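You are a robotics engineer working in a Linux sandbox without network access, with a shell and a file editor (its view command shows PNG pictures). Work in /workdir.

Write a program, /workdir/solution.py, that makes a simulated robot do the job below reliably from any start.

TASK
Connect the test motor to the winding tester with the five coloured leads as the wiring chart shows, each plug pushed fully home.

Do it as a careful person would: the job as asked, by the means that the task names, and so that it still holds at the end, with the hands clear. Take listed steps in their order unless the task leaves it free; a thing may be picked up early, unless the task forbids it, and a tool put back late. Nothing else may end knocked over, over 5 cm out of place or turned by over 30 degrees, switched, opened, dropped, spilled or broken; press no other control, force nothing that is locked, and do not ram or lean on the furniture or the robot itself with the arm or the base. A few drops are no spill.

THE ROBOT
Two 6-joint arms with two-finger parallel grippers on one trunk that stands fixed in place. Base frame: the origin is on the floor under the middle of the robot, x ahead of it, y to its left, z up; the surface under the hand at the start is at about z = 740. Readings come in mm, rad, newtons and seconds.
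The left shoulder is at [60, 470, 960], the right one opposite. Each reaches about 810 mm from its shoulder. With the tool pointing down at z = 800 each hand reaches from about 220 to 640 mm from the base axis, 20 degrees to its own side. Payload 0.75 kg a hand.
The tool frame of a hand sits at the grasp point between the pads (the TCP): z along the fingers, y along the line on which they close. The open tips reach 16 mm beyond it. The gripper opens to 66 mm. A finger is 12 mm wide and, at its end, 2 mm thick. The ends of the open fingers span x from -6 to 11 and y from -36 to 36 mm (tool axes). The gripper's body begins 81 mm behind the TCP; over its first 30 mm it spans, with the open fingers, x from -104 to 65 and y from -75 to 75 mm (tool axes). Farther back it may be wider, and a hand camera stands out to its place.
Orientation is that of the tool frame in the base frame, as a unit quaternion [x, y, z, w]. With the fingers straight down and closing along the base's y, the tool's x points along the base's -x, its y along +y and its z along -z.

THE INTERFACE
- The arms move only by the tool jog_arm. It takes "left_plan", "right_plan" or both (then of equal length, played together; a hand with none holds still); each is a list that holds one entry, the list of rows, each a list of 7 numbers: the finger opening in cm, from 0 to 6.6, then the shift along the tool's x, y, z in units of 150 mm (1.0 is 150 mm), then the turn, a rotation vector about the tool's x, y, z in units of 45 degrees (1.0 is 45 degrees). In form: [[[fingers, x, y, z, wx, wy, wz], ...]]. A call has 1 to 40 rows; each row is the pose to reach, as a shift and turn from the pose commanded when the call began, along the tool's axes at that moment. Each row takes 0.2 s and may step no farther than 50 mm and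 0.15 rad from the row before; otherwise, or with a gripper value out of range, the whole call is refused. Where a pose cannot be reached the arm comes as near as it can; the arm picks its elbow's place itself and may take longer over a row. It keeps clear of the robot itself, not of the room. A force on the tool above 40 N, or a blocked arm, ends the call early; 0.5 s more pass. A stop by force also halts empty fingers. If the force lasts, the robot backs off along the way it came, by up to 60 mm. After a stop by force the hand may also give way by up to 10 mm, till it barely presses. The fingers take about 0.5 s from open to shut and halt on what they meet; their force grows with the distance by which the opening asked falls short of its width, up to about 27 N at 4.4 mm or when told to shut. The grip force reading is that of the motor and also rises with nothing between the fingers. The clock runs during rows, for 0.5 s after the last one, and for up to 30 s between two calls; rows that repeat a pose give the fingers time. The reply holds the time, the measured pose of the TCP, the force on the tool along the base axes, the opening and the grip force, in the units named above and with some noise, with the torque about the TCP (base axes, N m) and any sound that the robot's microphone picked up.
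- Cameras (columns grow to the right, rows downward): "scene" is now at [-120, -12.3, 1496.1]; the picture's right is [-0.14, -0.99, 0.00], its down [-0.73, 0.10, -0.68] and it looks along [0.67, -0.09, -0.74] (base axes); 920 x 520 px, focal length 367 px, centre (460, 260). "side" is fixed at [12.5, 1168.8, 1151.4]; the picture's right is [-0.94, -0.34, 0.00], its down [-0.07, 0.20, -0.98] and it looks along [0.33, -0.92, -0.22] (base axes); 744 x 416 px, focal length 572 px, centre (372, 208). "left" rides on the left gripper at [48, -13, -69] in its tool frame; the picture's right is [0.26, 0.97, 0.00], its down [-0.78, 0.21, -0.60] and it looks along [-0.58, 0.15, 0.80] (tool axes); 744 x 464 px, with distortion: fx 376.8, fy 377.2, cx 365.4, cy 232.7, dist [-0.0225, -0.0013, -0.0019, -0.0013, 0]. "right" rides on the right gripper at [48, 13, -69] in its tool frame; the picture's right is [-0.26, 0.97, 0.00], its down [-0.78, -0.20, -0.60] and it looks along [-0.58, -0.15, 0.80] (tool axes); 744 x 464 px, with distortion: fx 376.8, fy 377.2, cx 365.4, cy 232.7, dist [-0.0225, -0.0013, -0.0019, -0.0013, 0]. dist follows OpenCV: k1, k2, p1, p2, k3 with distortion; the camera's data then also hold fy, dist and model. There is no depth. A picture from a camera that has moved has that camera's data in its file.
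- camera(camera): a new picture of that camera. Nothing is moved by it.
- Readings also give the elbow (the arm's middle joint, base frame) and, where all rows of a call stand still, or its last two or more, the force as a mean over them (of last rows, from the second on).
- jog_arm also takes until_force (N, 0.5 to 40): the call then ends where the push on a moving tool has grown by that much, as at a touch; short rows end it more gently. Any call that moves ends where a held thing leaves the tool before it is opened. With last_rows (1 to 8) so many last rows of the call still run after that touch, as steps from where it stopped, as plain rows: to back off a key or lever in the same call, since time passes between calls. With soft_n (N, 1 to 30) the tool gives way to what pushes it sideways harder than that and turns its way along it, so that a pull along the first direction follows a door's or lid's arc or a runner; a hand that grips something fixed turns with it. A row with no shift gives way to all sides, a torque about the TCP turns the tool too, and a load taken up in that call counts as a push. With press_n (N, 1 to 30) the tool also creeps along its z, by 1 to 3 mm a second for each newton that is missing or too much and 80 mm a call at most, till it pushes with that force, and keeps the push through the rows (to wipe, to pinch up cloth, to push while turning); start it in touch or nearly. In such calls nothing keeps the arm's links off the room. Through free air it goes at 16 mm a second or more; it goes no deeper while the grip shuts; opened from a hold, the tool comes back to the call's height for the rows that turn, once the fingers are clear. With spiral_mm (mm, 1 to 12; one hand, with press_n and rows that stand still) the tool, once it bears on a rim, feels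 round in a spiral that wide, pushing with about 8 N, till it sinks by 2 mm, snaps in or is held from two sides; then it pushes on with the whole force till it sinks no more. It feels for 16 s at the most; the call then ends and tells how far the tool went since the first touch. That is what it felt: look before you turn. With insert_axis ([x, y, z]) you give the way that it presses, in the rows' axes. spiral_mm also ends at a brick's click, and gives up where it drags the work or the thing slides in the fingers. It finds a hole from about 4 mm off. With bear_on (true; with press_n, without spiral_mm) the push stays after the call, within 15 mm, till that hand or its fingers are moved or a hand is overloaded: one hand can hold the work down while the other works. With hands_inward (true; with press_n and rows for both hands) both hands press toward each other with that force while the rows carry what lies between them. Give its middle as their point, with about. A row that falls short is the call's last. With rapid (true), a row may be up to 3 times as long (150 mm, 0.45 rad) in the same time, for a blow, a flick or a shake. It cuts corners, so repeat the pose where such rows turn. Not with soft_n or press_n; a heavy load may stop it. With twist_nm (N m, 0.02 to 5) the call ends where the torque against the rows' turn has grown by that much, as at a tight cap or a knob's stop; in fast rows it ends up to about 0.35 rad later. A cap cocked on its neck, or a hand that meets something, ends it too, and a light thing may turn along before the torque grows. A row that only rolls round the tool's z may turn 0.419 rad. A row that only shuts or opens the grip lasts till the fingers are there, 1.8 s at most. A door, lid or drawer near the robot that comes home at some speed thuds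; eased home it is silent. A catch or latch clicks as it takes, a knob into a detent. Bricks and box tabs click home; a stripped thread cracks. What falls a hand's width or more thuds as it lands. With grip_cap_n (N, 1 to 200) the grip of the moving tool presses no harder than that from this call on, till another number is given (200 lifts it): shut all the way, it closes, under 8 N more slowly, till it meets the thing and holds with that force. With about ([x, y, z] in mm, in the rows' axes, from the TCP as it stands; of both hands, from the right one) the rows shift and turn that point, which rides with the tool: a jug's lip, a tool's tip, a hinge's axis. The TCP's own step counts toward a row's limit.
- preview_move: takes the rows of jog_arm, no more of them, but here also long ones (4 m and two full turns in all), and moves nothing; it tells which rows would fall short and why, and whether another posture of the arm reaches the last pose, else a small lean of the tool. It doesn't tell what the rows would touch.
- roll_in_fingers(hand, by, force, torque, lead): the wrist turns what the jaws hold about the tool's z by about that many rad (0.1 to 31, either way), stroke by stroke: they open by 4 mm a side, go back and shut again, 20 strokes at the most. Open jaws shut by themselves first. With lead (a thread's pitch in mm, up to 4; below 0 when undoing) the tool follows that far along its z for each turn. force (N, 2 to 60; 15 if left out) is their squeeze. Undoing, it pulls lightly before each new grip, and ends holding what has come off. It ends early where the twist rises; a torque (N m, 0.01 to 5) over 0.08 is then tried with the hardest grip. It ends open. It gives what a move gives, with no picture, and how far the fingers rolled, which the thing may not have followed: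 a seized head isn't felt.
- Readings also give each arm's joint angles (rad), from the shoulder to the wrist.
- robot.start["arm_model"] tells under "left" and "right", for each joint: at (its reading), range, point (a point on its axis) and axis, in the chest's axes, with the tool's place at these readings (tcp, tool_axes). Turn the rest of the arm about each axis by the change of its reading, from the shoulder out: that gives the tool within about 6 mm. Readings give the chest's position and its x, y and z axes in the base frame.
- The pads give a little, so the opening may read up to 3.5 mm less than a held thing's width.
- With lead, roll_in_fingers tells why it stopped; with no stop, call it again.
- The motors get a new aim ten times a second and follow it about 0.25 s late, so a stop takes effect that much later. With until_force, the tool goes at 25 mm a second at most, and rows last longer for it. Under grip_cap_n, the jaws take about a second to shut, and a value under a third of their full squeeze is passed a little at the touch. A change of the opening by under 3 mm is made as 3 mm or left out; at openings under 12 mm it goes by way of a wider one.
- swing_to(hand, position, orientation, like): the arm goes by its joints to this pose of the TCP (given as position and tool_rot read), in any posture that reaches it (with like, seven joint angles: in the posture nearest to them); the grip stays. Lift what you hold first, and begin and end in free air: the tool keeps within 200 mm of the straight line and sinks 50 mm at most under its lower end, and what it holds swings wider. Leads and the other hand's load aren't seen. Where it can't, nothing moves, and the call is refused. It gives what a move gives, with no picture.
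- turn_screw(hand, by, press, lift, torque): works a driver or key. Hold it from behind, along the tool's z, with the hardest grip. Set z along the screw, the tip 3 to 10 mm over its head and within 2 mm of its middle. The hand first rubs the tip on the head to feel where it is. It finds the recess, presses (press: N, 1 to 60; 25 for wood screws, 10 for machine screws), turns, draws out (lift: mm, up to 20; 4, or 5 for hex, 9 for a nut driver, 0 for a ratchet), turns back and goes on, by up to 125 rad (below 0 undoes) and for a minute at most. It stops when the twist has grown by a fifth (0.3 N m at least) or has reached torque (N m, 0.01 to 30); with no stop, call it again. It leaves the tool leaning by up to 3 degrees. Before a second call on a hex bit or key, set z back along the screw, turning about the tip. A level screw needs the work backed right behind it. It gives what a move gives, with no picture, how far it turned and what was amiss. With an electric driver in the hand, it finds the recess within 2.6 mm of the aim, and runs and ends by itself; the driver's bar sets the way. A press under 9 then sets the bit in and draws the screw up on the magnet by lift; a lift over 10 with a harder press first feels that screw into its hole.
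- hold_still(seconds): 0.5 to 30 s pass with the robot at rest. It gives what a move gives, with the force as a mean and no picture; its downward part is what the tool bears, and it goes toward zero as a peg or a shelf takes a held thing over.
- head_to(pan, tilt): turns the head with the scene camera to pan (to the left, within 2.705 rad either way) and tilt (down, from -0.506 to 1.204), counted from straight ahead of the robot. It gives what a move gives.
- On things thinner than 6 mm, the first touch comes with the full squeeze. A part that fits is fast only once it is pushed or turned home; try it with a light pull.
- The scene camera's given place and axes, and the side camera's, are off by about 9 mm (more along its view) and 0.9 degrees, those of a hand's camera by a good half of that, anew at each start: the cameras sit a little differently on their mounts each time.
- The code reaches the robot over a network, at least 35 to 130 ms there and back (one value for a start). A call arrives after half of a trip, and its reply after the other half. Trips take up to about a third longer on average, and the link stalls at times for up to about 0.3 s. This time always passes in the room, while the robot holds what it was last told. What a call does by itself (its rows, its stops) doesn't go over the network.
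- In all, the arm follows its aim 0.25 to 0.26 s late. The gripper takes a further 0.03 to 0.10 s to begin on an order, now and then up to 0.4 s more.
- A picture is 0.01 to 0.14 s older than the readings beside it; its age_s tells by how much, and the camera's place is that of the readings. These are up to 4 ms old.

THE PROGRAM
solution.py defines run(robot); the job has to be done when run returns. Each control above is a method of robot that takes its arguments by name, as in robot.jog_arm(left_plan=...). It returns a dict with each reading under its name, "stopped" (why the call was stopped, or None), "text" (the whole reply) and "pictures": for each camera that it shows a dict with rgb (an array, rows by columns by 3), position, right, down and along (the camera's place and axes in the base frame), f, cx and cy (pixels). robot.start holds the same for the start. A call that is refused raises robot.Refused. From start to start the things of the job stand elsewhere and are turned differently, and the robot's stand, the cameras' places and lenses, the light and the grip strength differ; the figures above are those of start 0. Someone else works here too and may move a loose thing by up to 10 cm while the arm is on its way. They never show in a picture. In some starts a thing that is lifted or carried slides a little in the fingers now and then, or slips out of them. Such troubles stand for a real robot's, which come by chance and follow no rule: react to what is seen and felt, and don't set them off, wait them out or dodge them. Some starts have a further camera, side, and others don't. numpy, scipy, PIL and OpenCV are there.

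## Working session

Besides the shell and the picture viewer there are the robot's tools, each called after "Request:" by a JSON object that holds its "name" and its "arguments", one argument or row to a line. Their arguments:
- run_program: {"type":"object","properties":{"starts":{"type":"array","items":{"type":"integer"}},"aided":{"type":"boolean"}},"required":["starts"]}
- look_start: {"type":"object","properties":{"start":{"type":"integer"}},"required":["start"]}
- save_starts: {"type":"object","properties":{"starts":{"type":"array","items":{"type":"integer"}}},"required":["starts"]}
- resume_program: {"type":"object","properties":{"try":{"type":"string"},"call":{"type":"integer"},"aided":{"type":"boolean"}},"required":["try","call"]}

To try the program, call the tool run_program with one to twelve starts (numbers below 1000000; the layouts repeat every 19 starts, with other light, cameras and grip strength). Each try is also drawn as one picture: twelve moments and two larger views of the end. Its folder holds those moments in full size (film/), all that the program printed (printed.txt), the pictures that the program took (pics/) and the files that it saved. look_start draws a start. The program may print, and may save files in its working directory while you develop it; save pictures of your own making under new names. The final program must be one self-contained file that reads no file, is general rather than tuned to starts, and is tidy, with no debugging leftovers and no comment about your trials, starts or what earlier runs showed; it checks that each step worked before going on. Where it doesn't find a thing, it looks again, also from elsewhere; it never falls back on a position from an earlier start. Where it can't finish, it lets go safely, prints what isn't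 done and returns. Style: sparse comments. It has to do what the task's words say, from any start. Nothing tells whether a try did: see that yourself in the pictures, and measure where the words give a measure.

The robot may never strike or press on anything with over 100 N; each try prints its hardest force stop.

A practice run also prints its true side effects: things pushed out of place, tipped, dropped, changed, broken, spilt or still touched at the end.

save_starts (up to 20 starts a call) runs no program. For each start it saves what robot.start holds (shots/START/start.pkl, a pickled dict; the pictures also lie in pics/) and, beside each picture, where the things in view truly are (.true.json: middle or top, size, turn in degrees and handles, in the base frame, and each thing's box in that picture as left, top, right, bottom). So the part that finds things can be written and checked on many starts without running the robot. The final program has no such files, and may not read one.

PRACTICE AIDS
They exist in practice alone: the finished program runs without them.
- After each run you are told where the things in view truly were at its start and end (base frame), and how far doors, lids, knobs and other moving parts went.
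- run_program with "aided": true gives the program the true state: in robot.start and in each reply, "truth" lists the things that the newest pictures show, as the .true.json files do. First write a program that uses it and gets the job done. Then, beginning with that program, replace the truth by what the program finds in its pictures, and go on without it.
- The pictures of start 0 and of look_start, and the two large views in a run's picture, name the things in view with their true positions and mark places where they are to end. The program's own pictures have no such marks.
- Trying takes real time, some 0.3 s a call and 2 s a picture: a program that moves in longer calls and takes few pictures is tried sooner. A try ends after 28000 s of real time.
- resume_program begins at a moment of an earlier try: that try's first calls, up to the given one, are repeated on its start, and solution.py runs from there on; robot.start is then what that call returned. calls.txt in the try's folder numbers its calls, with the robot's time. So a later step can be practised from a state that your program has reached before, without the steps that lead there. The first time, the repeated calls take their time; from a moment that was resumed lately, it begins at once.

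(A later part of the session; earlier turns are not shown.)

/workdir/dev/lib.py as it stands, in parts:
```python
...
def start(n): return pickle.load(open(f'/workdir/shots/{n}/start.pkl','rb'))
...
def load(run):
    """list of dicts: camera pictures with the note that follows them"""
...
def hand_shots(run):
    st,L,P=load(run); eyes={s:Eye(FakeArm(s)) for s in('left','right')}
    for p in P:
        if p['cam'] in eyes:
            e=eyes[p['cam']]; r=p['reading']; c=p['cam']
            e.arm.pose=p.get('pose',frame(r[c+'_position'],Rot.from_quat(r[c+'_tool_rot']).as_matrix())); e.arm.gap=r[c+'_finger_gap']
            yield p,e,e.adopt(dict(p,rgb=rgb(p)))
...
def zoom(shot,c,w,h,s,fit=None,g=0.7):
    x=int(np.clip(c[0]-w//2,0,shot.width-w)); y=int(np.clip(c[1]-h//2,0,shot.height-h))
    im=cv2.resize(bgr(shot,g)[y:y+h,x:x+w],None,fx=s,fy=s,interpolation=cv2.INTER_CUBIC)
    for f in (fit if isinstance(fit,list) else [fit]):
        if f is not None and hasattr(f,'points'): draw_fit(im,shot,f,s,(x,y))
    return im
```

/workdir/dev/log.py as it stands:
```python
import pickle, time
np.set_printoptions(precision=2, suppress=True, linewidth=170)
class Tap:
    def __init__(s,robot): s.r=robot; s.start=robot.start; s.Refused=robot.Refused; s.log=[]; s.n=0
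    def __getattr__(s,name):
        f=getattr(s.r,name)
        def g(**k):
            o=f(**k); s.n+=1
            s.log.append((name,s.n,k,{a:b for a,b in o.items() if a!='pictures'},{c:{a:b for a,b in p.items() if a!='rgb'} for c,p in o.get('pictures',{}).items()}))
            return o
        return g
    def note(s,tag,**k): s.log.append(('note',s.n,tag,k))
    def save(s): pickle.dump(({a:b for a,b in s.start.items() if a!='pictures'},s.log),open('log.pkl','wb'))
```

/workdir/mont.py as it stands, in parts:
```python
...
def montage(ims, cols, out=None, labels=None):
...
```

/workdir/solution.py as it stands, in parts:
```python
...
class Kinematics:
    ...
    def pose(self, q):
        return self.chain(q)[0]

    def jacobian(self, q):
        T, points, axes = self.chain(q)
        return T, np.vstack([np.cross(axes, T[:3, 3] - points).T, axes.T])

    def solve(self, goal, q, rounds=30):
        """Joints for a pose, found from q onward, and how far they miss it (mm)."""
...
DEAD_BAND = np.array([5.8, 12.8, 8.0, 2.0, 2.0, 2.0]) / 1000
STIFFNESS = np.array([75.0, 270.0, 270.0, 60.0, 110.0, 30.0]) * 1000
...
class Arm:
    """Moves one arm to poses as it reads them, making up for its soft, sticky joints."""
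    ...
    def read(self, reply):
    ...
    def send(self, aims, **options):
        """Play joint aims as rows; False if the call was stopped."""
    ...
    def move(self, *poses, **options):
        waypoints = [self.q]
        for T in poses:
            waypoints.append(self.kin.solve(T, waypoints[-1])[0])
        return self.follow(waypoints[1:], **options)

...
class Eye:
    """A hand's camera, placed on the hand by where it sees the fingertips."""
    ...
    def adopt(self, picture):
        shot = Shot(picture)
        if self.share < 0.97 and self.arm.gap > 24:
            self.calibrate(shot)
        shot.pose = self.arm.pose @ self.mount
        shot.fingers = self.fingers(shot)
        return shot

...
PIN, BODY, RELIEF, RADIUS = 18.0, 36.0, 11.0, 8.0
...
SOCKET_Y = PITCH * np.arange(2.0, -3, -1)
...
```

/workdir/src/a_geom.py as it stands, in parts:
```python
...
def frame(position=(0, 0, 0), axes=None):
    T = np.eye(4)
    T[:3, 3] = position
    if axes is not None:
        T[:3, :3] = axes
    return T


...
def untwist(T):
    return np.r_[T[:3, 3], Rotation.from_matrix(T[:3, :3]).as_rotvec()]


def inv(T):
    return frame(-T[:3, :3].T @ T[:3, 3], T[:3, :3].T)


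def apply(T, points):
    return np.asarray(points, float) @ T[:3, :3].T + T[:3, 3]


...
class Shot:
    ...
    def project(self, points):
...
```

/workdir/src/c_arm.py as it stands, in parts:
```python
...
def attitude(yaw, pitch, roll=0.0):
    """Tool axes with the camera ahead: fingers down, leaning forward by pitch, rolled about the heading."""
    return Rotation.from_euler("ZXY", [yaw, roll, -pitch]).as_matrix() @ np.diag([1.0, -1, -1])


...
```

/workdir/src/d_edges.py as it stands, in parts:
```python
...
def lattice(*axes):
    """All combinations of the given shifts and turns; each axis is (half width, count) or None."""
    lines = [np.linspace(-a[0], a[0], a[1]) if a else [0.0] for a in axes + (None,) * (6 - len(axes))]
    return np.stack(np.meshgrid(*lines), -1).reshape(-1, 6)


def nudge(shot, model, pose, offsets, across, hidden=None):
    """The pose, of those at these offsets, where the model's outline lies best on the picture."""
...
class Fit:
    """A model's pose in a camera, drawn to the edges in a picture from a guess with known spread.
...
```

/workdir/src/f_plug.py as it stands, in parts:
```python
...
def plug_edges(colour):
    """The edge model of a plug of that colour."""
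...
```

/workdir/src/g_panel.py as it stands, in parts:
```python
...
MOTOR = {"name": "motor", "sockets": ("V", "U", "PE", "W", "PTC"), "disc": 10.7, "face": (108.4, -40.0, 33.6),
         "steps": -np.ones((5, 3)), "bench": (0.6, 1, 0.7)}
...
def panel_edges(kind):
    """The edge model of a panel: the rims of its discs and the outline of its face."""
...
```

Request:
{"name": "run_program", "arguments": {
  "starts": [0],
  "aided": true
}}

```text
start 0: the program ran to its end; ended at 35 s after 44 calls; force stops 0; side effects: wt red lead b is still touched; picture: runs/011_start0/film.png
truly, at the start (base frame, mm): red test lead middle [371.0, -21.0, 743.0]; red plug middle [370.0, 300.0, 747.0], turned 0.0 degrees; red plug middle [373.0, -341.0, 747.0], turned 0.0 degrees; yellow test lead middle [284.0, -42.0, 743.0]; yellow plug middle [303.0, 278.0, 747.0], turned -4.0 degrees; yellow plug middle [264.0, -362.0, 747.0], turned -4.0 degrees; blue test lead middle [429.0, -3.0, 743.0]; blue plug middle [443.0, 317.0, 747.0], turned -2.0 degrees; blue plug middle [416.0, -323.0, 747.0], turned -2.0 degrees; black test lead middle [489.0, -63.0, 743.0]; black plug middle [477.0, 257.0, 747.0], turned 2.0 degrees; black plug middle [500.0, -384.0, 747.0], turned 2.0 degrees; green test lead middle [329.0, 46.0, 743.0]; green plug middle [329.0, 367.0, 747.0], turned 0.0 degrees; green plug middle [328.0, -274.0, 747.0], turned 0.0 degrees; test motor middle [636.0, -187.0, 810.0], turned -95.0 degrees
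truly, at the end (base frame, mm): red test lead middle [370.0, -13.0, 751.0]; red plug middle [361.0, 277.0, 747.0], turned 2.0 degrees; red plug middle [514.0, -136.0, 782.0], turned 84.0 degrees; yellow test lead middle [284.0, -42.0, 743.0]; yellow plug middle [303.0, 278.0, 747.0], turned -4.0 degrees; yellow plug middle [264.0, -362.0, 747.0], turned -4.0 degrees; blue test lead middle [429.0, -3.0, 743.0]; blue plug middle [443.0, 317.0, 747.0], turned -2.0 degrees; blue plug middle [416.0, -323.0, 747.0], turned -2.0 degrees; black test lead middle [488.0, -63.0, 743.0]; black plug middle [478.0, 257.0, 747.0], turned 0.0 degrees; black plug middle [500.0, -384.0, 747.0], turned 2.0 degrees; green test lead middle [327.0, 47.0, 743.0]; green plug middle [329.0, 367.0, 747.0], turned 0.0 degrees; green plug middle [328.0, -274.0, 747.0], turned 0.0 degrees; test motor middle [636.0, -187.0, 810.0], turned -95.0 degrees
panel 0.9235521554946899 [556.2 144.  780. ] 6.268832346725466
survey 0.9391880148450064 [489.62 268.9  746.9 ]
hover 0.8389558556192891 0.7517241379310344 [481.83 266.99 747.52]
low 0.6851597320245111 0.7959183673469388 [479.88 265.78 746.5 ]
F [-2.2  0.3  6.6] [ 5.78  2.06 -8.36 -0.   -0.   -0.01]
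F [-10.7   6.9  16.4] [ 5.03  2.75 -7.56 -0.01  0.   -0.02]
gap 10.6 [-6.48  4.31 17.08]
roll 0.0 0.004891216635128955 [  50.17   34.25   74.34  -31.92   56.73 -109.26]
view 0.946499228477478 [542.25 135.43 780.  ] 6.134018747871155
 track 0.87 266 [-0.75 -0.16  3.44] [-0.13 -1.88 -0.1 ] [0.1  0.13 0.37 0.37 0.15 0.09]
 track 0.99 222 [-2.45 -0.67 -0.41] [-0.19  0.21 -0.31] [0.09 0.08 0.26 0.31 0.12 0.11]
 track 0.97 134 [-1.48 -0.4  -0.52] [-0.22  0.19 -0.27] [0.22 0.08 0.44 0.31 0.14 0.14]
 track 0.94 141 [ 0.03  0.45 -0.  ] [ 0.04 -0.03  0.08] [0.17 0.06 0.4  0.3  0.12 0.12]
23 18.8
panel 0.983921229839325 [ 556.2 -184.   780. ] -5.8643915501625505
survey 0.9977034722122232 [ 367.  -361.   746.9]
hover 1.0 0.8503401360544217 [ 374.91 -354.35  748.72]
low 0.9842004729168757 0.7619047619047619 [ 376.06 -353.99  747.59]
F [-2.  -1.4  0.7] [ 3.31  0.76 -4.64 -0.01 -0.    0.  ]
F [-2.7 -1.4  3.8] [-0.32  0.58 -0.03 -0.   -0.    0.  ]
gap 14.7 [-3.57 -1.99  5.88]
roll -0.0 0.002549404634052771 [  46.92   28.23   84.81  -32.86   51.17 -109.83]
view 0.919394314289093 [ 546.25 -184.99  780.  ] -1.9547971833875213
 track 0.74 217 [-0.07  2.18  1.28] [-2.76  0.15 -0.97] [0.1  0.14 0.38 0.4  0.28 0.1 ]
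 track 0.66 95 [1.21 3.88 1.61] [-0.11 -0.31  0.19] [0.33 0.1  0.73 0.6  0.3  0.26]
 track 0.66 84 [ 0.    1.45 -0.7 ] [ 0.34 -0.15  0.16] [0.34 0.08 0.73 0.49 0.23 0.23]
 track 0.68 106 [-0.41 -0.33  0.46] [-0.37 -0.11 -0.15] [0.16 0.07 0.43 0.38 0.21 0.14]
44 35.4
```

```bash
cd /workdir/dev && python - <<'E'
from lib import *
st,L,P=load('011_start0')
print([(p['cam'],p['tag']) for p in P])
ims=[cv2.imread(p['file']) for p in P if p['cam']=='left'][1:7]
montage(ims,3,'../view/a.png')
ims=[cv2.imread(p['file']) for p in P if p['cam']=='right'][3:]
montage(ims[:1]+ims[2:5]+ims[6:],3,'../view/b.png')
E
cat ../mont.py
```

```text
[('scene', 'scene'), ('left', 'survey'), ('left', 'hover'), ('left', 'low'), ('left', 'down'), ('left', 'gripped'), ('left', 'lifted'), ('left', 'view'), ('left', 'near'), ('left', 'near'), ('left', 'near'), ('right', 'survey'), ('right', 'hover'), ('right', 'low'), ('right', 'down'), ('right', 'gripped'), ('right', 'lifted'), ('right', 'view'), ('right', 'near'), ('right', 'near'), ('right', 'near')]
import sys, cv2, numpy as np
def montage(ims, cols, out=None, labels=None):
    h=max(i.shape[0] for i in ims); w=max(i.shape[1] for i in ims)
    rows=(len(ims)+cols-1)//cols
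    M=np.zeros((rows*h,cols*w,3),np.uint8)
    for k,i in enumerate(ims):
        if i.ndim==2: i=cv2.cvtColor(i,cv2.COLOR_GRAY2BGR)
        i=i.copy()
        if labels: cv2.putText(i,str(labels[k]),(4,16),0,0.55,(0,255,255),2)
        M[k//cols*h:k//cols*h+i.shape[0],k%cols*w:k%cols*w+i.shape[1]]=i
    if out: cv2.imwrite(out,M)
    return M
```

View /workdir/view/a.png

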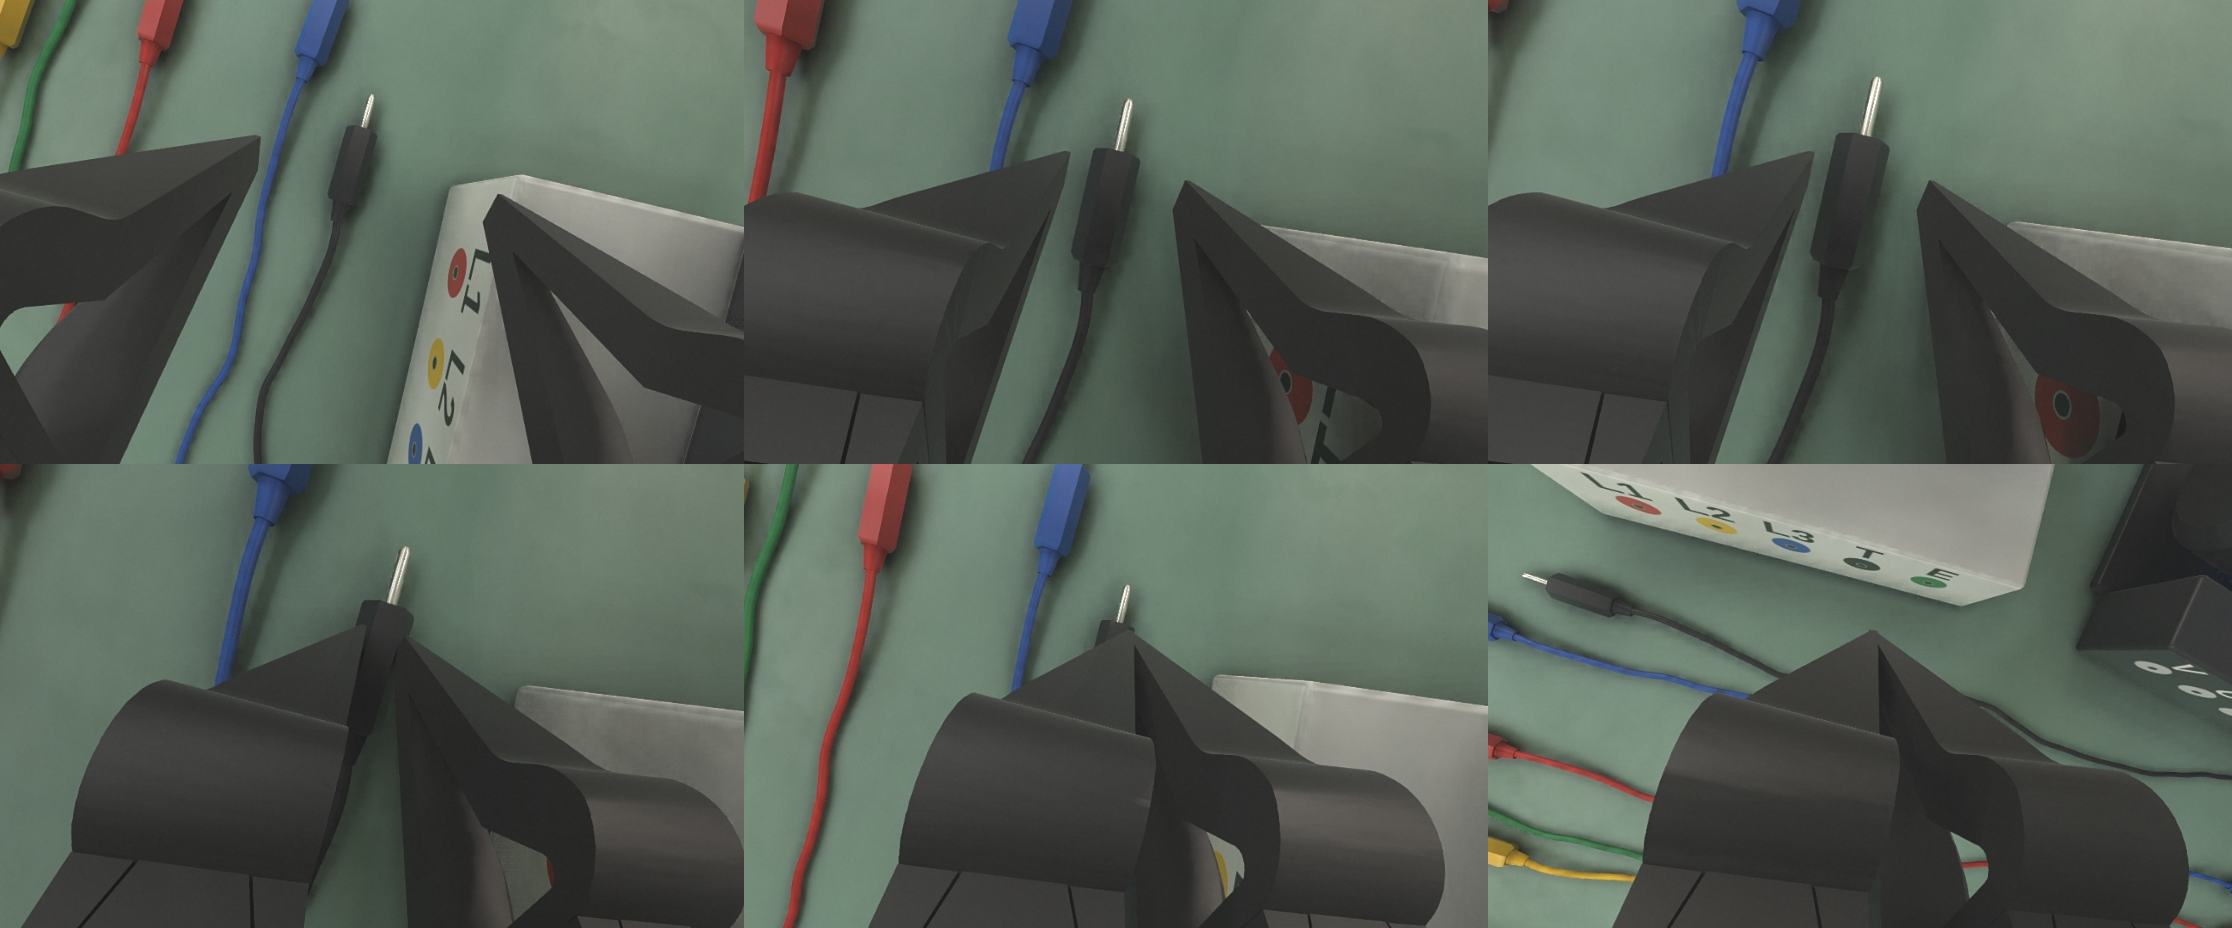

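View /workdir/view/b.png

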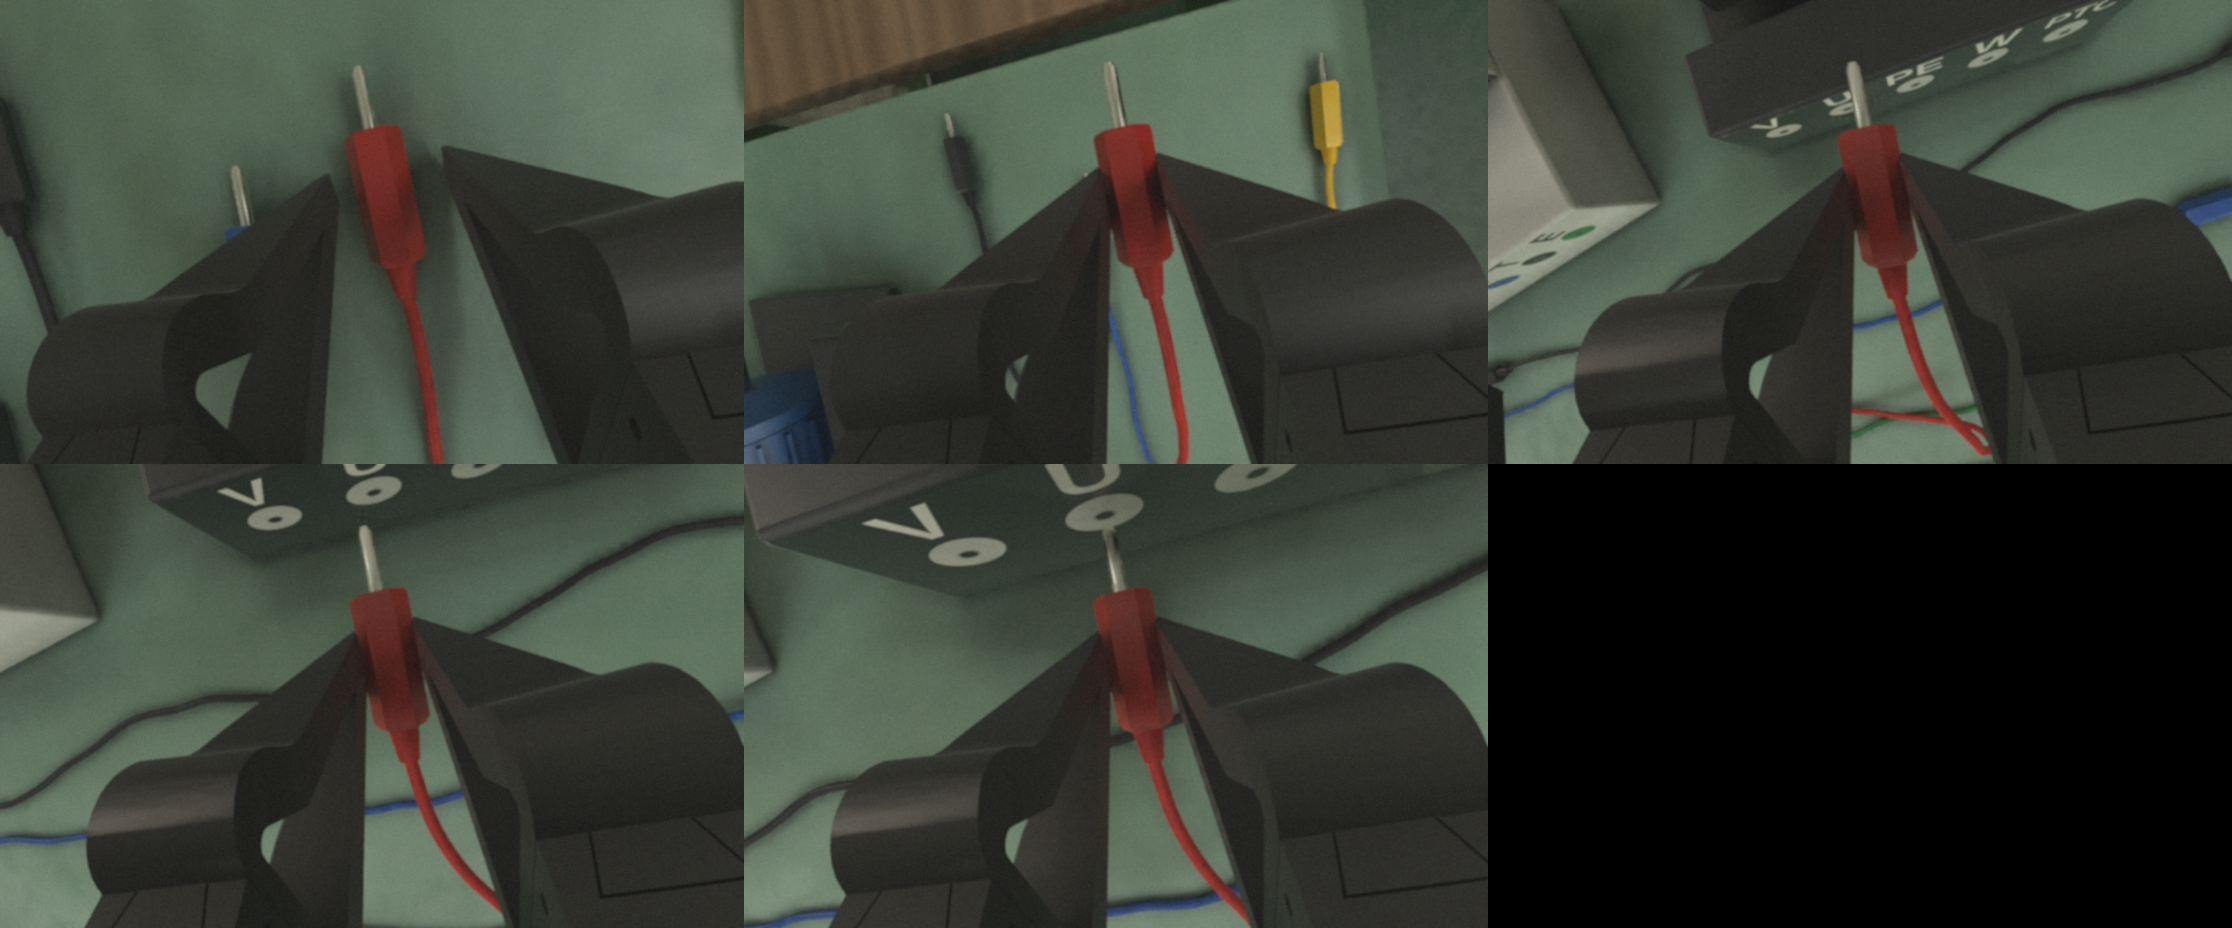

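```bash
cd /workdir
cd dev && cat > t7.py <<'E'
from lib import *
rad=np.radians
LEAN=rad(32); GRASP=frame([-21,0,9.2],attitude(0,LEAN))
ims=[]
for p,e,sh in hand_shots('011_start0'):
    if p['cam']!='right' or p['tag'] not in('down','gripped','lifted','view','near'): continue
    t=[t for t in p['truth'] if t['name']=='red plug' and t['centre'][1]<0][0]
    g=inv(e.mount)@inv(GRASP); m=plug_edges('red')
    s0=nudge(sh,m,g,lattice((5,11),(2,5),(3,3),(0.5,5),None,(0.06,3)),2,sh.fingers)
    f=Fit(sh,m,g,[4,2,3,.4,.07,.05],(4,3,2.5,2.5),sh.fingers,s0); d=untwist(inv(g)@f.pose)
    print(p['tag'],'%.2f'%f.share,d[:3],np.degrees(d[3:]),np.sqrt(np.diag(f.spread))*[1,1,1,57,57,57],{k:t[k] for k in('centre','yaw','tilt')})
    ims.append(zoom(sh,sh.project(apply(f.pose,[-15,0,0])),130,270,3,f))
    if p['tag']=='near':
        m=panel_edges(MOTOR); g=inv(sh.pose)@p['panel']
        s0=nudge(sh,m,g,lattice((5,11),(6,7),(8,5),(0.04,3),None,(0.03,5)),3,sh.fingers)
        F=Fit(sh,m,g,[6,6,8,.05,.05,.05],(5,4,3,3),sh.fingers,s0)
        R=frame([0,-40,0])@inv(F.pose)@f.pose; print('   rel tip',apply(R,[18,0,0]),'centre',apply(R,[-14.5,0,0]),np.degrees(untwist(R)[3:]))
        last=zoom(sh,(372,116),744,232,2,[F,f])
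montage(ims[1:],6,'../view/a.png'); cv2.imwrite('../view/b.png',last)
print([t for t in p['truth'] if t['name']=='test motor'])
E
python t7.py
```

```text
down 0.88 [-0.14  1.57 -0.31] [-1.93 -1.21  0.2 ] [0.07 0.08 0.37 0.57 0.83 0.19] {'centre': [373.0, -341.0, 747.0], 'yaw': 0.0, 'tilt': 90}
gripped 0.52 [-0.25 -0.29  0.41] [ 7.92 -1.88 -0.95] [0.07 0.1  0.6  1.49 1.29 0.22] {'centre': [371.0, -341.0, 748.0], 'yaw': -1.0, 'tilt': 92}
lifted 0.53 [-0.19 -0.27  0.36] [10.34 -2.76 -0.82] [0.06 0.11 0.53 1.65 1.11 0.23] {'centre': [371.0, -341.0, 889.0], 'yaw': 0.0, 'tilt': 92}
view 0.89 [-0.19 -0.12  0.07] [-0.19 -2.08 -0.91] [0.06 0.09 0.62 0.64 1.45 0.22] {'centre': [499.0, -150.0, 897.0], 'yaw': 79.0, 'tilt': 92}
near 0.93 [-0.2  -0.15  0.46] [-0.34 -2.5  -0.91] [0.06 0.09 0.59 0.63 1.35 0.21] {'centre': [491.0, -131.0, 827.0], 'yaw': 85.0, 'tilt': 92}
   rel tip [-27.67   3.22  45.6 ] centre [-60.15   3.33  44.41] [-0.4  -2.09 -0.19]
near 0.85 [-0.17 -0.17  0.47] [-0.53 -1.83 -0.87] [0.06 0.1  0.59 0.66 1.34 0.22] {'centre': [508.0, -137.0, 782.0], 'yaw': 84.0, 'tilt': 93}
   rel tip [-10.11  -1.47   1.49] centre [-42.6   -0.92   0.67] [-0.86 -1.45 -0.99]
near 0.85 [-0.14 -0.12  0.3 ] [-0.24 -2.02 -0.81] [0.07 0.1  0.62 0.64 1.33 0.21] {'centre': [514.0, -136.0, 782.0], 'yaw': 84.0, 'tilt': 93}
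   rel tip [-3.69 -0.1   0.52] centre [-36.17   0.39  -0.52] [ 0.19 -1.83 -0.86]
[{'name': 'test motor', 'centre': [636.0, -187.0, 810.0], 'size': [240.0, 180.0, 140.0], 'yaw': -95.0, 'tilt': 0, 'foot_top_z': [740.0, 880.0]}]
```

View /workdir/view/a.png

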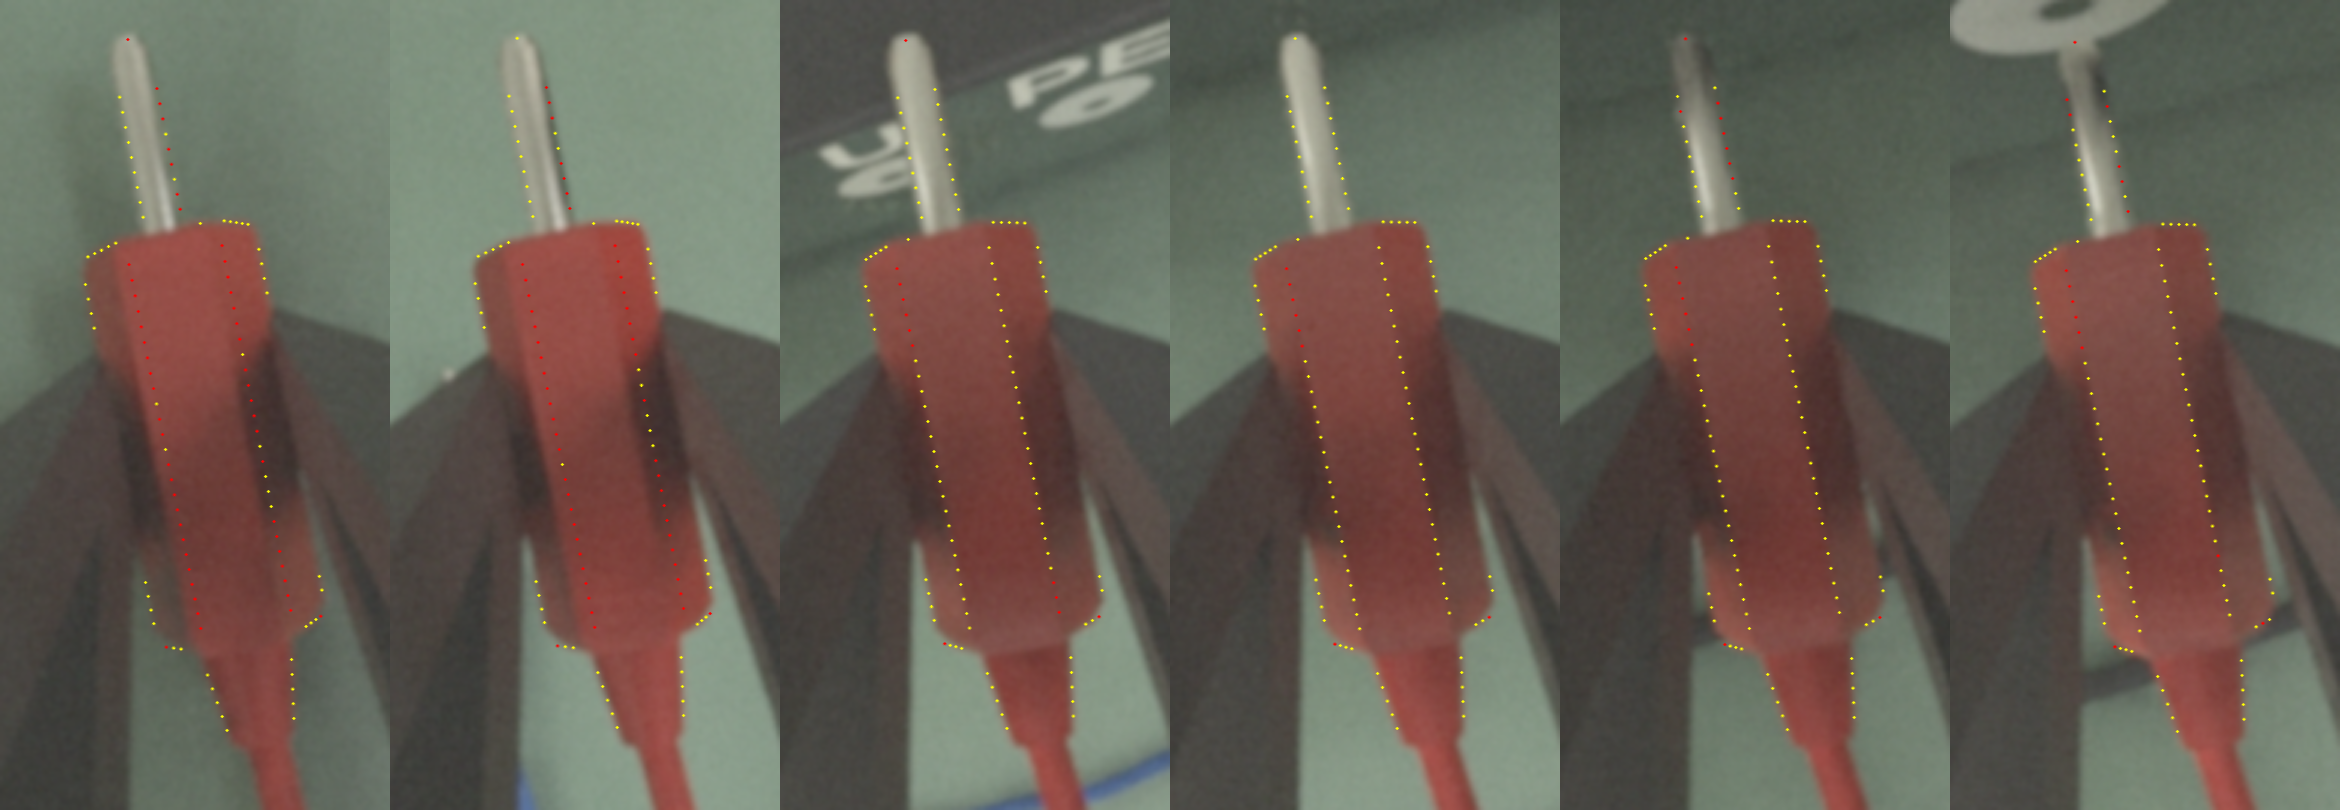

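View /workdir/view/b.png

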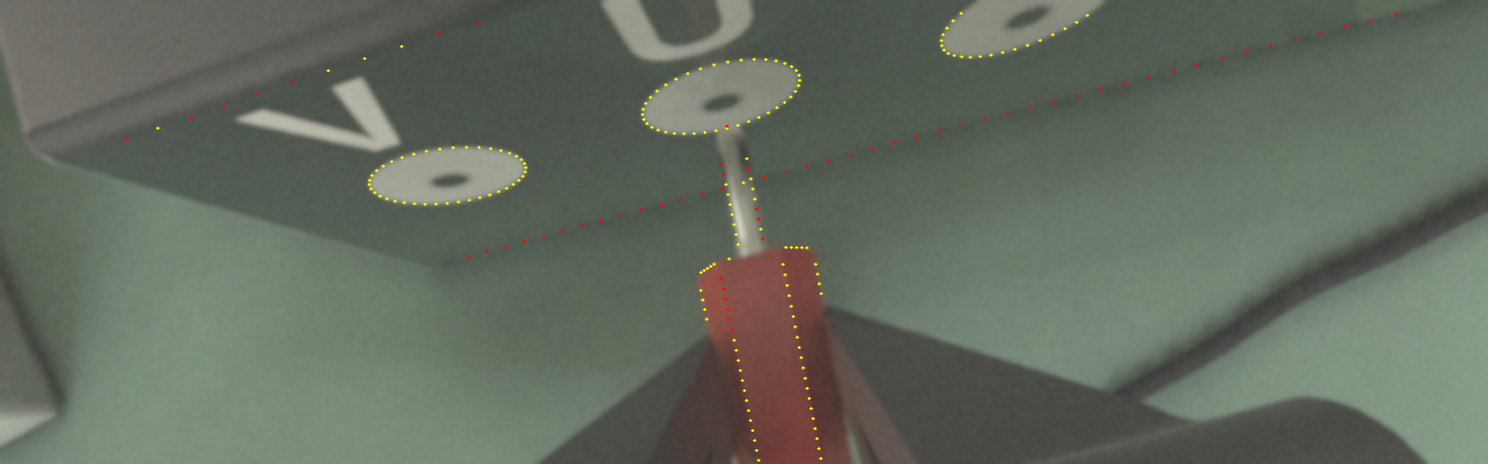

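```bash
cd /workdir && cat runs/008_start0/printed.txt | cut -c1-260; tail -25 runs/011_start0/calls.txt | cut -c1-120
```

```text
cal [483.0, 227.0, 777.0] -84.0 92 tip [-16.79  10.51  -1.87]
cal [484.0, 227.0, 775.0] -84.0 92 tip [-15.8   10.4   -3.87]
cal [486.0, 226.0, 773.0] -84.0 92 tip [-13.91   9.2   -5.87]
cal [487.0, 226.0, 772.0] -84.0 92 tip [-12.92   9.1   -6.87]
cal [489.0, 225.0, 772.0] -83.0 92 tip [-11.04   8.46  -6.87]
   pre [-13.79   0.18   0.29] F [ 0.13  0.29 -3.3 ] 14.6 lag [  5. -13.  -6.   1.  -1.  -3.] ['clock: 42.6']
   pre [-7.49 -1.81  0.24] F [-1.56  2.38  0.1 ] 14.6 lag [-6. 13. -7. -1. -1.  0.] ['clock: 43.3']
   pre [-2.33 -0.49  0.68] F [-2.52  1.87  0.2 ] 14.6 lag [-6. 11. -4. -2. -2.  3.] ['clock: 44.1']
pre [498.0, 217.0, 781.0] -84.0 89 tip [-2.9  -1.01  0.43]
   spiral [11.25  1.21  0.9 ] F [-10.75   1.35  -0.52] 12.8 lag [  35.  -20.   99. -186.  -90.  250.] ['clock: 59.3', 'the left tool went since the first touch: [9.9, 4.2, 5.8]', 'stopped in row 4 (left hand): it sank and bears again, or is held from two sides
spiral [508.0, 220.0, 784.0] -84.0 86 tip [7.28 0.93 1.73]
   press [18.55  0.53 -4.85] F [-17.86   9.61   9.14] 13.1 lag [  47.  -59.  168. -237. -144.  314.] ['clock: 61.9']
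press [514.0, 219.0, 781.0] -85.0 92 tip [13.2  -1.26  2.13]
   press [ 29.77   1.9  -11.09] F [-25.1   13.64  11.04] 12.6 lag [  68. -103.  241. -282. -189.  361.] ['clock: 64.3', 'stops so far: 1, the hardest at 41 N', 'stopped in row 8 (left hand): the force on the tool passed its limit at 41 N (the readings are from
press [514.0, 219.0, 781.0] -84.0 91 tip [13.22 -0.69  1.57]
20 17.9 s jog_arm
21 17.9 s camera
22 18.8 s jog_arm
23 18.9 s camera
24 20.5 s jog_arm
25 20.7 s camera
26 22.7 s jog_arm
27 22.7 s camera
28 23.9 s jog_arm
29 24.0 s camera
30 25.0 s jog_arm
31 25.8 s jog_arm
32 25.8 s camera
33 27.2 s jog_arm
34 27.3 s camera
35 28.6 s jog_arm
36 28.7 s camera
37 31.7 s jog_arm
38 31.8 s camera
39 33.4 s jog_arm
40 33.4 s camera
41 34.5 s jog_arm
42 34.5 s camera
43 35.4 s jog_arm
44 35.4 s camera
```

```bash
cd /workdir && cat > dev/res.py <<'E'
"""build a resume probe: python dev/res.py RUN CALL probe.py"""
import sys,base64,glob
sys.path.insert(0,'/workdir/dev')
from lib import *
run,call,probe=sys.argv[1],int(sys.argv[2]),sys.argv[3]
st,L=pickle.load(open(f'/workdir/runs/{run}/log.pkl','rb'))
notes={}
for e in L:
    if e[0]=='note' and e[1]<=call and 'side' in e[3]: notes[e[3]['side']]=e[3]
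blob=base64.b64encode(pickle.dumps((st['arm_model'],notes))).decode()
s=''.join(open(f).read() for f in sorted(glob.glob('/workdir/src/[a-y]_*.py')))+open('/workdir/dev/log.py').read()
s+=f'''import base64
MODEL,NOTES=pickle.loads(base64.b64decode("{blob}"))
def resumed(robot,side):
    if 'arm_model' not in robot.start: robot.start.update(robot.hold_still(seconds=0.5),arm_model=MODEL)
    A=Arm(robot,side); N=NOTES[side]; A.aim=N['aim']; A.sag=N['sag']; A.opening=0 if A.gap<20 else A.gap
    E=Eye(A); E.mount,E.share=N['mount'],1
    return A,E,N
'''+open(probe).read()
open('/workdir/solution.py','w').write(s)
E
cat > dev/e10.py <<'E'
rad=np.radians
LEAN=rad(32); GRASP=frame([-21,0,9.2],attitude(0,LEAN))
def run(robot):
    robot=Tap(robot)
    try:
        A,E,N=resumed(robot,'right'); kind=MOTOR; colour=N['colour']; k=N['k']
        S=dict(panel=N['panel'],held=inv(GRASP))
        def look(tag):
            o=robot.camera(camera=A.side); sh=E.adopt(o['pictures'][A.side])
            robot.note(tag,side=A.side,q=A.q,aim=A.aim,pose=A.pose,gap=A.gap,sag=A.sag.copy(),mount=E.mount,colour=colour,k=k,**S)
            g=inv(E.mount)@S['held']; m=plug_edges(colour)
            s0=nudge(sh,m,g,lattice((3,9),(1.5,5),None,(0.5,7),None,(0.04,3)),2,sh.fingers)
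            f=Fit(sh,m,g,[3,2,1.5,.4,.05,.05],(4,3,2.5,2.5),sh.fingers,s0); S['held']=E.mount@f.pose
            m=panel_edges(kind); g=inv(sh.pose)@S['panel']
            s0=nudge(sh,m,g,lattice((3,11),(4,7),None,(0.02,3),None,(0.03,5)),3,sh.fingers)
            F=Fit(sh,m,g,[4,4,4,.02,.02,.02],(5,4,3,3),sh.fingers,s0); S['panel']=sh.pose@F.pose
            R=frame([0,-SOCKET_Y[k],0])@inv(F.pose)@f.pose
            t=[t for t in o['truth'] if t['name']==colour+' plug' and t['centre'][1]*A.sign>0][0]
            d=untwist(GRASP@S['held'])
            print(tag,'%.2f %.2f'%(f.share,F.share),'tip',apply(R,[18,0,0]).round(1),'grip',apply(R,[-17,0,0]).round(1),'held',d[:3].round(1),np.degrees(d[3:]).round(0),'F',(A.force@S['panel'][:3,:3]).round(0),A.gap,t['centre'],t['yaw'],t['tilt'],[l for l in A.reply['text'].split('\n') if not l.startswith(('left','right','chest','head','clock'))])
            return R
        def goal(x):
            sock=S['panel']@frame([0,SOCKET_Y[k],0]); now=A.pose@S['held']
            axis=np.cross(now[:3,0],sock[:3,0]); R=Rotation.from_rotvec(axis).as_matrix()@now[:3,:3]
            return frame(apply(sock,[x-PIN,0,0]),R)@inv(S['held'])
        R=look('start')
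        for x in (-7,-4,-2):
            A.move(goal(x)); R=look('align')
        F=0; x=-2
        for n in range(40):
            x0=x; x=max(x,apply(R,[18,0,0])[0])
            if n and x-x0<0.5: F+=1.5
            q=A.kin.solve(goal(x+1.2),A.q)[0]; T,J=A.kin.jacobian(q); a=S['panel'][:3,0]
            way=np.linalg.solve(J,np.r_[a,0,0,0]); lever=(T@S['held'])[:3,3]-T[:3,3]
            tau=J.T@np.r_[a*F,np.cross(lever,a*F)]
            ok=A.send([q+A.sag+DEAD_BAND*np.tanh(way/np.abs(way).max()*8)+tau/STIFFNESS]*2); R=look('push %.1f'%F)
            if not ok or F>29 or (F>7 and x<2): break
    finally: robot.save()
E
python dev/res.py 011_start0 44 dev/e10.py
```

```text
(no output)
```

Request:
{"name": "resume_program", "arguments": {
  "try": "runs/011_start0",
  "call": 44,
  "aided": true
}}

```text
start 0: the program ran to its end; ended at 72 s after 69 calls; force stops 0; side effects: wt red lead b is still touched; picture: runs/012_start0/film.png
truly, at the start (base frame, mm): red test lead middle [371.0, -21.0, 743.0]; red plug middle [370.0, 300.0, 747.0], turned 0.0 degrees; red plug middle [373.0, -341.0, 747.0], turned 0.0 degrees; yellow test lead middle [284.0, -42.0, 743.0]; yellow plug middle [303.0, 278.0, 747.0], turned -4.0 degrees; yellow plug middle [264.0, -362.0, 747.0], turned -4.0 degrees; blue test lead middle [429.0, -3.0, 743.0]; blue plug middle [443.0, 317.0, 747.0], turned -2.0 degrees; blue plug middle [416.0, -323.0, 747.0], turned -2.0 degrees; black test lead middle [489.0, -63.0, 743.0]; black plug middle [477.0, 257.0, 747.0], turned 2.0 degrees; black plug middle [500.0, -384.0, 747.0], turned 2.0 degrees; green test lead middle [329.0, 46.0, 743.0]; green plug middle [329.0, 367.0, 747.0], turned 0.0 degrees;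 green plug middle [328.0, -274.0, 747.0], turned 0.0 degrees; test motor middle [636.0, -187.0, 810.0], turned -95.0 degrees
truly, at the end (base frame, mm): red test lead middle [377.0, -13.0, 752.0]; red plug middle [361.0, 277.0, 747.0], turned 3.0 degrees; red plug middle [536.0, -138.0, 782.0], turned 86.0 degrees; yellow test lead middle [284.0, -42.0, 743.0]; yellow plug middle [303.0, 278.0, 747.0], turned -4.0 degrees; yellow plug middle [264.0, -362.0, 747.0], turned -4.0 degrees; blue test lead middle [429.0, -3.0, 743.0]; blue plug middle [443.0, 317.0, 747.0], turned -2.0 degrees; blue plug middle [416.0, -323.0, 747.0], turned -2.0 degrees; black test lead middle [488.0, -63.0, 743.0]; black plug middle [478.0, 257.0, 747.0], turned 0.0 degrees; black plug middle [500.0, -384.0, 747.0], turned 2.0 degrees; green test lead middle [327.0, 47.0, 743.0]; green plug middle [329.0, 367.0, 747.0], turned 0.0 degrees; green plug middle [328.0, -274.0, 747.0], turned 0.0 degrees; test motor middle [636.0, -187.0, 810.0], turned -95.0 degrees
p [12.8  0.   0.2] grip [-22.2  -0.    0.5] held [-0.3  0.   0.7] [ 0. -3. -0.] F [-15.  -4.   2.] 14.6 [531.0, -138.0, 782.0] 85.0 89 []
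push 12.0 0.86 0.77 tip [13.7  0.   0. ] grip [-21.3   0.1   0.4] held [-0.3  0.   0.6] [-0. -3. -0.] F [-15.  -1.   2.] 14.6 [532.0, -138.0, 782.0] 85.0 90 []
push 12.0 0.79 0.74 tip [16.9  0.1  0.1] grip [-18.1   0.   -0.1] held [-0.3  0.   0.4] [-0. -3. -0.] F [-9.  1. -2.] 14.6 [535.0, -138.0, 782.0] 85.0 90 ['heard: snap']
push 12.0 0.73 0.74 tip [17.7  0.1  0.1] grip [-17.3   0.1  -0.1] held [-0.4  0.   0.5] [-0. -3. -0.] F [-17.  -2.   1.] 14.6 [536.0, -138.0, 782.0] 85.0 90 []
push 12.0 0.73 0.72 tip [17.8  0.1  0.1] grip [-17.2   0.1  -0.2] held [-0.4  0.1  0.5] [ 0. -3. -0.] F [-18.  -4.   2.] 14.6 [536.0, -138.0, 782.0] 85.0 90 []
push 13.5 0.76 0.73 tip [17.8  0.1  0.2] grip [-17.2   0.1   0. ] held [-0.4  0.   0.5] [-0. -4. -0.] F [-17.  -2.   1.] 14.6 [536.0, -138.0, 782.0] 85.0 90 []
push 15.0 0.74 0.72 tip [17.7  0.1  0.2] grip [-17.3   0.1  -0.1] held [-0.4  0.1  0.4] [-0. -4. -0.] F [-19.  -2.   3.] 14.6 [536.0, -138.0, 782.0] 85.0 90 []
push 16.5 0.73 0.73 tip [17.7  0.1  0.2] grip [-17.3   0.    0. ] held [-0.4  0.1  0.6] [-0. -4. -0.] F [-18.  -2.   1.] 14.6 [536.0, -138.0, 782.0] 85.0 90 []
push 18.0 0.74 0.71 tip [17.7  0.1  0.2] grip [-17.3  -0.    0.1] held [-0.5  0.1  0.6] [ 0. -4. -0.] F [-20.  -2.  -2.] 14.6 [536.0, -138.0, 782.0] 85.0 89 []
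push 19.5 0.72 0.67 tip [17.7  0.1  0.1] grip [-17.3  -0.1   0.1] held [-0.5  0.1  0.6] [ 0. -4. -0.] F [-23.  -2.   0.] 14.6 [536.0, -138.0, 782.0] 85.0 89 []
push 21.0 0.74 0.69 tip [17.7  0.1  0.2] grip [-17.3  -0.    0.1] held [-0.6  0.1  0.7] [ 0. -5. -0.] F [-25.  -1.  -0.] 14.6 [536.0, -138.0, 782.0] 85.0 89 []
push 22.5 0.73 0.68 tip [17.8  0.1  0.4] grip [-17.2  -0.    0.1] held [-0.7  0.1  0.8] [-0. -5. -0.] F [-25.  -1.   0.] 14.6 [536.0, -138.0, 782.0] 85.0 90 []
push 24.0 0.71 0.68 tip [17.8  0.   0.6] grip [-17.2  -0.1   0.2] held [-0.7  0.1  1. ] [ 0. -5. -0.] F [-25.  -1.   1.] 14.6 [536.0, -138.0, 782.0] 85.0 90 []
push 25.5 0.69 0.65 tip [18.   0.1  0.8] grip [-17.   -0.1   0.7] held [-0.9  0.   1.2] [ 0. -5. -0.] F [-28.  -2.  -1.] 14.6 [536.0, -138.0, 782.0] 85.0 90 []
push 27.0 0.30 0.30 tip [17.8 -2.6  2.6] grip [-17.2  -2.9   3.1] held [-0.3  0.1  2.5] [-9. -3. -0.] F [ 1. -1. -1.] 14.6 [536.0, -138.0, 782.0] 86.0 90 ['stops so far: 1', 'stopped in row 2 (right hand): the arm was blocked; the commanded pose is now the measured one']
```

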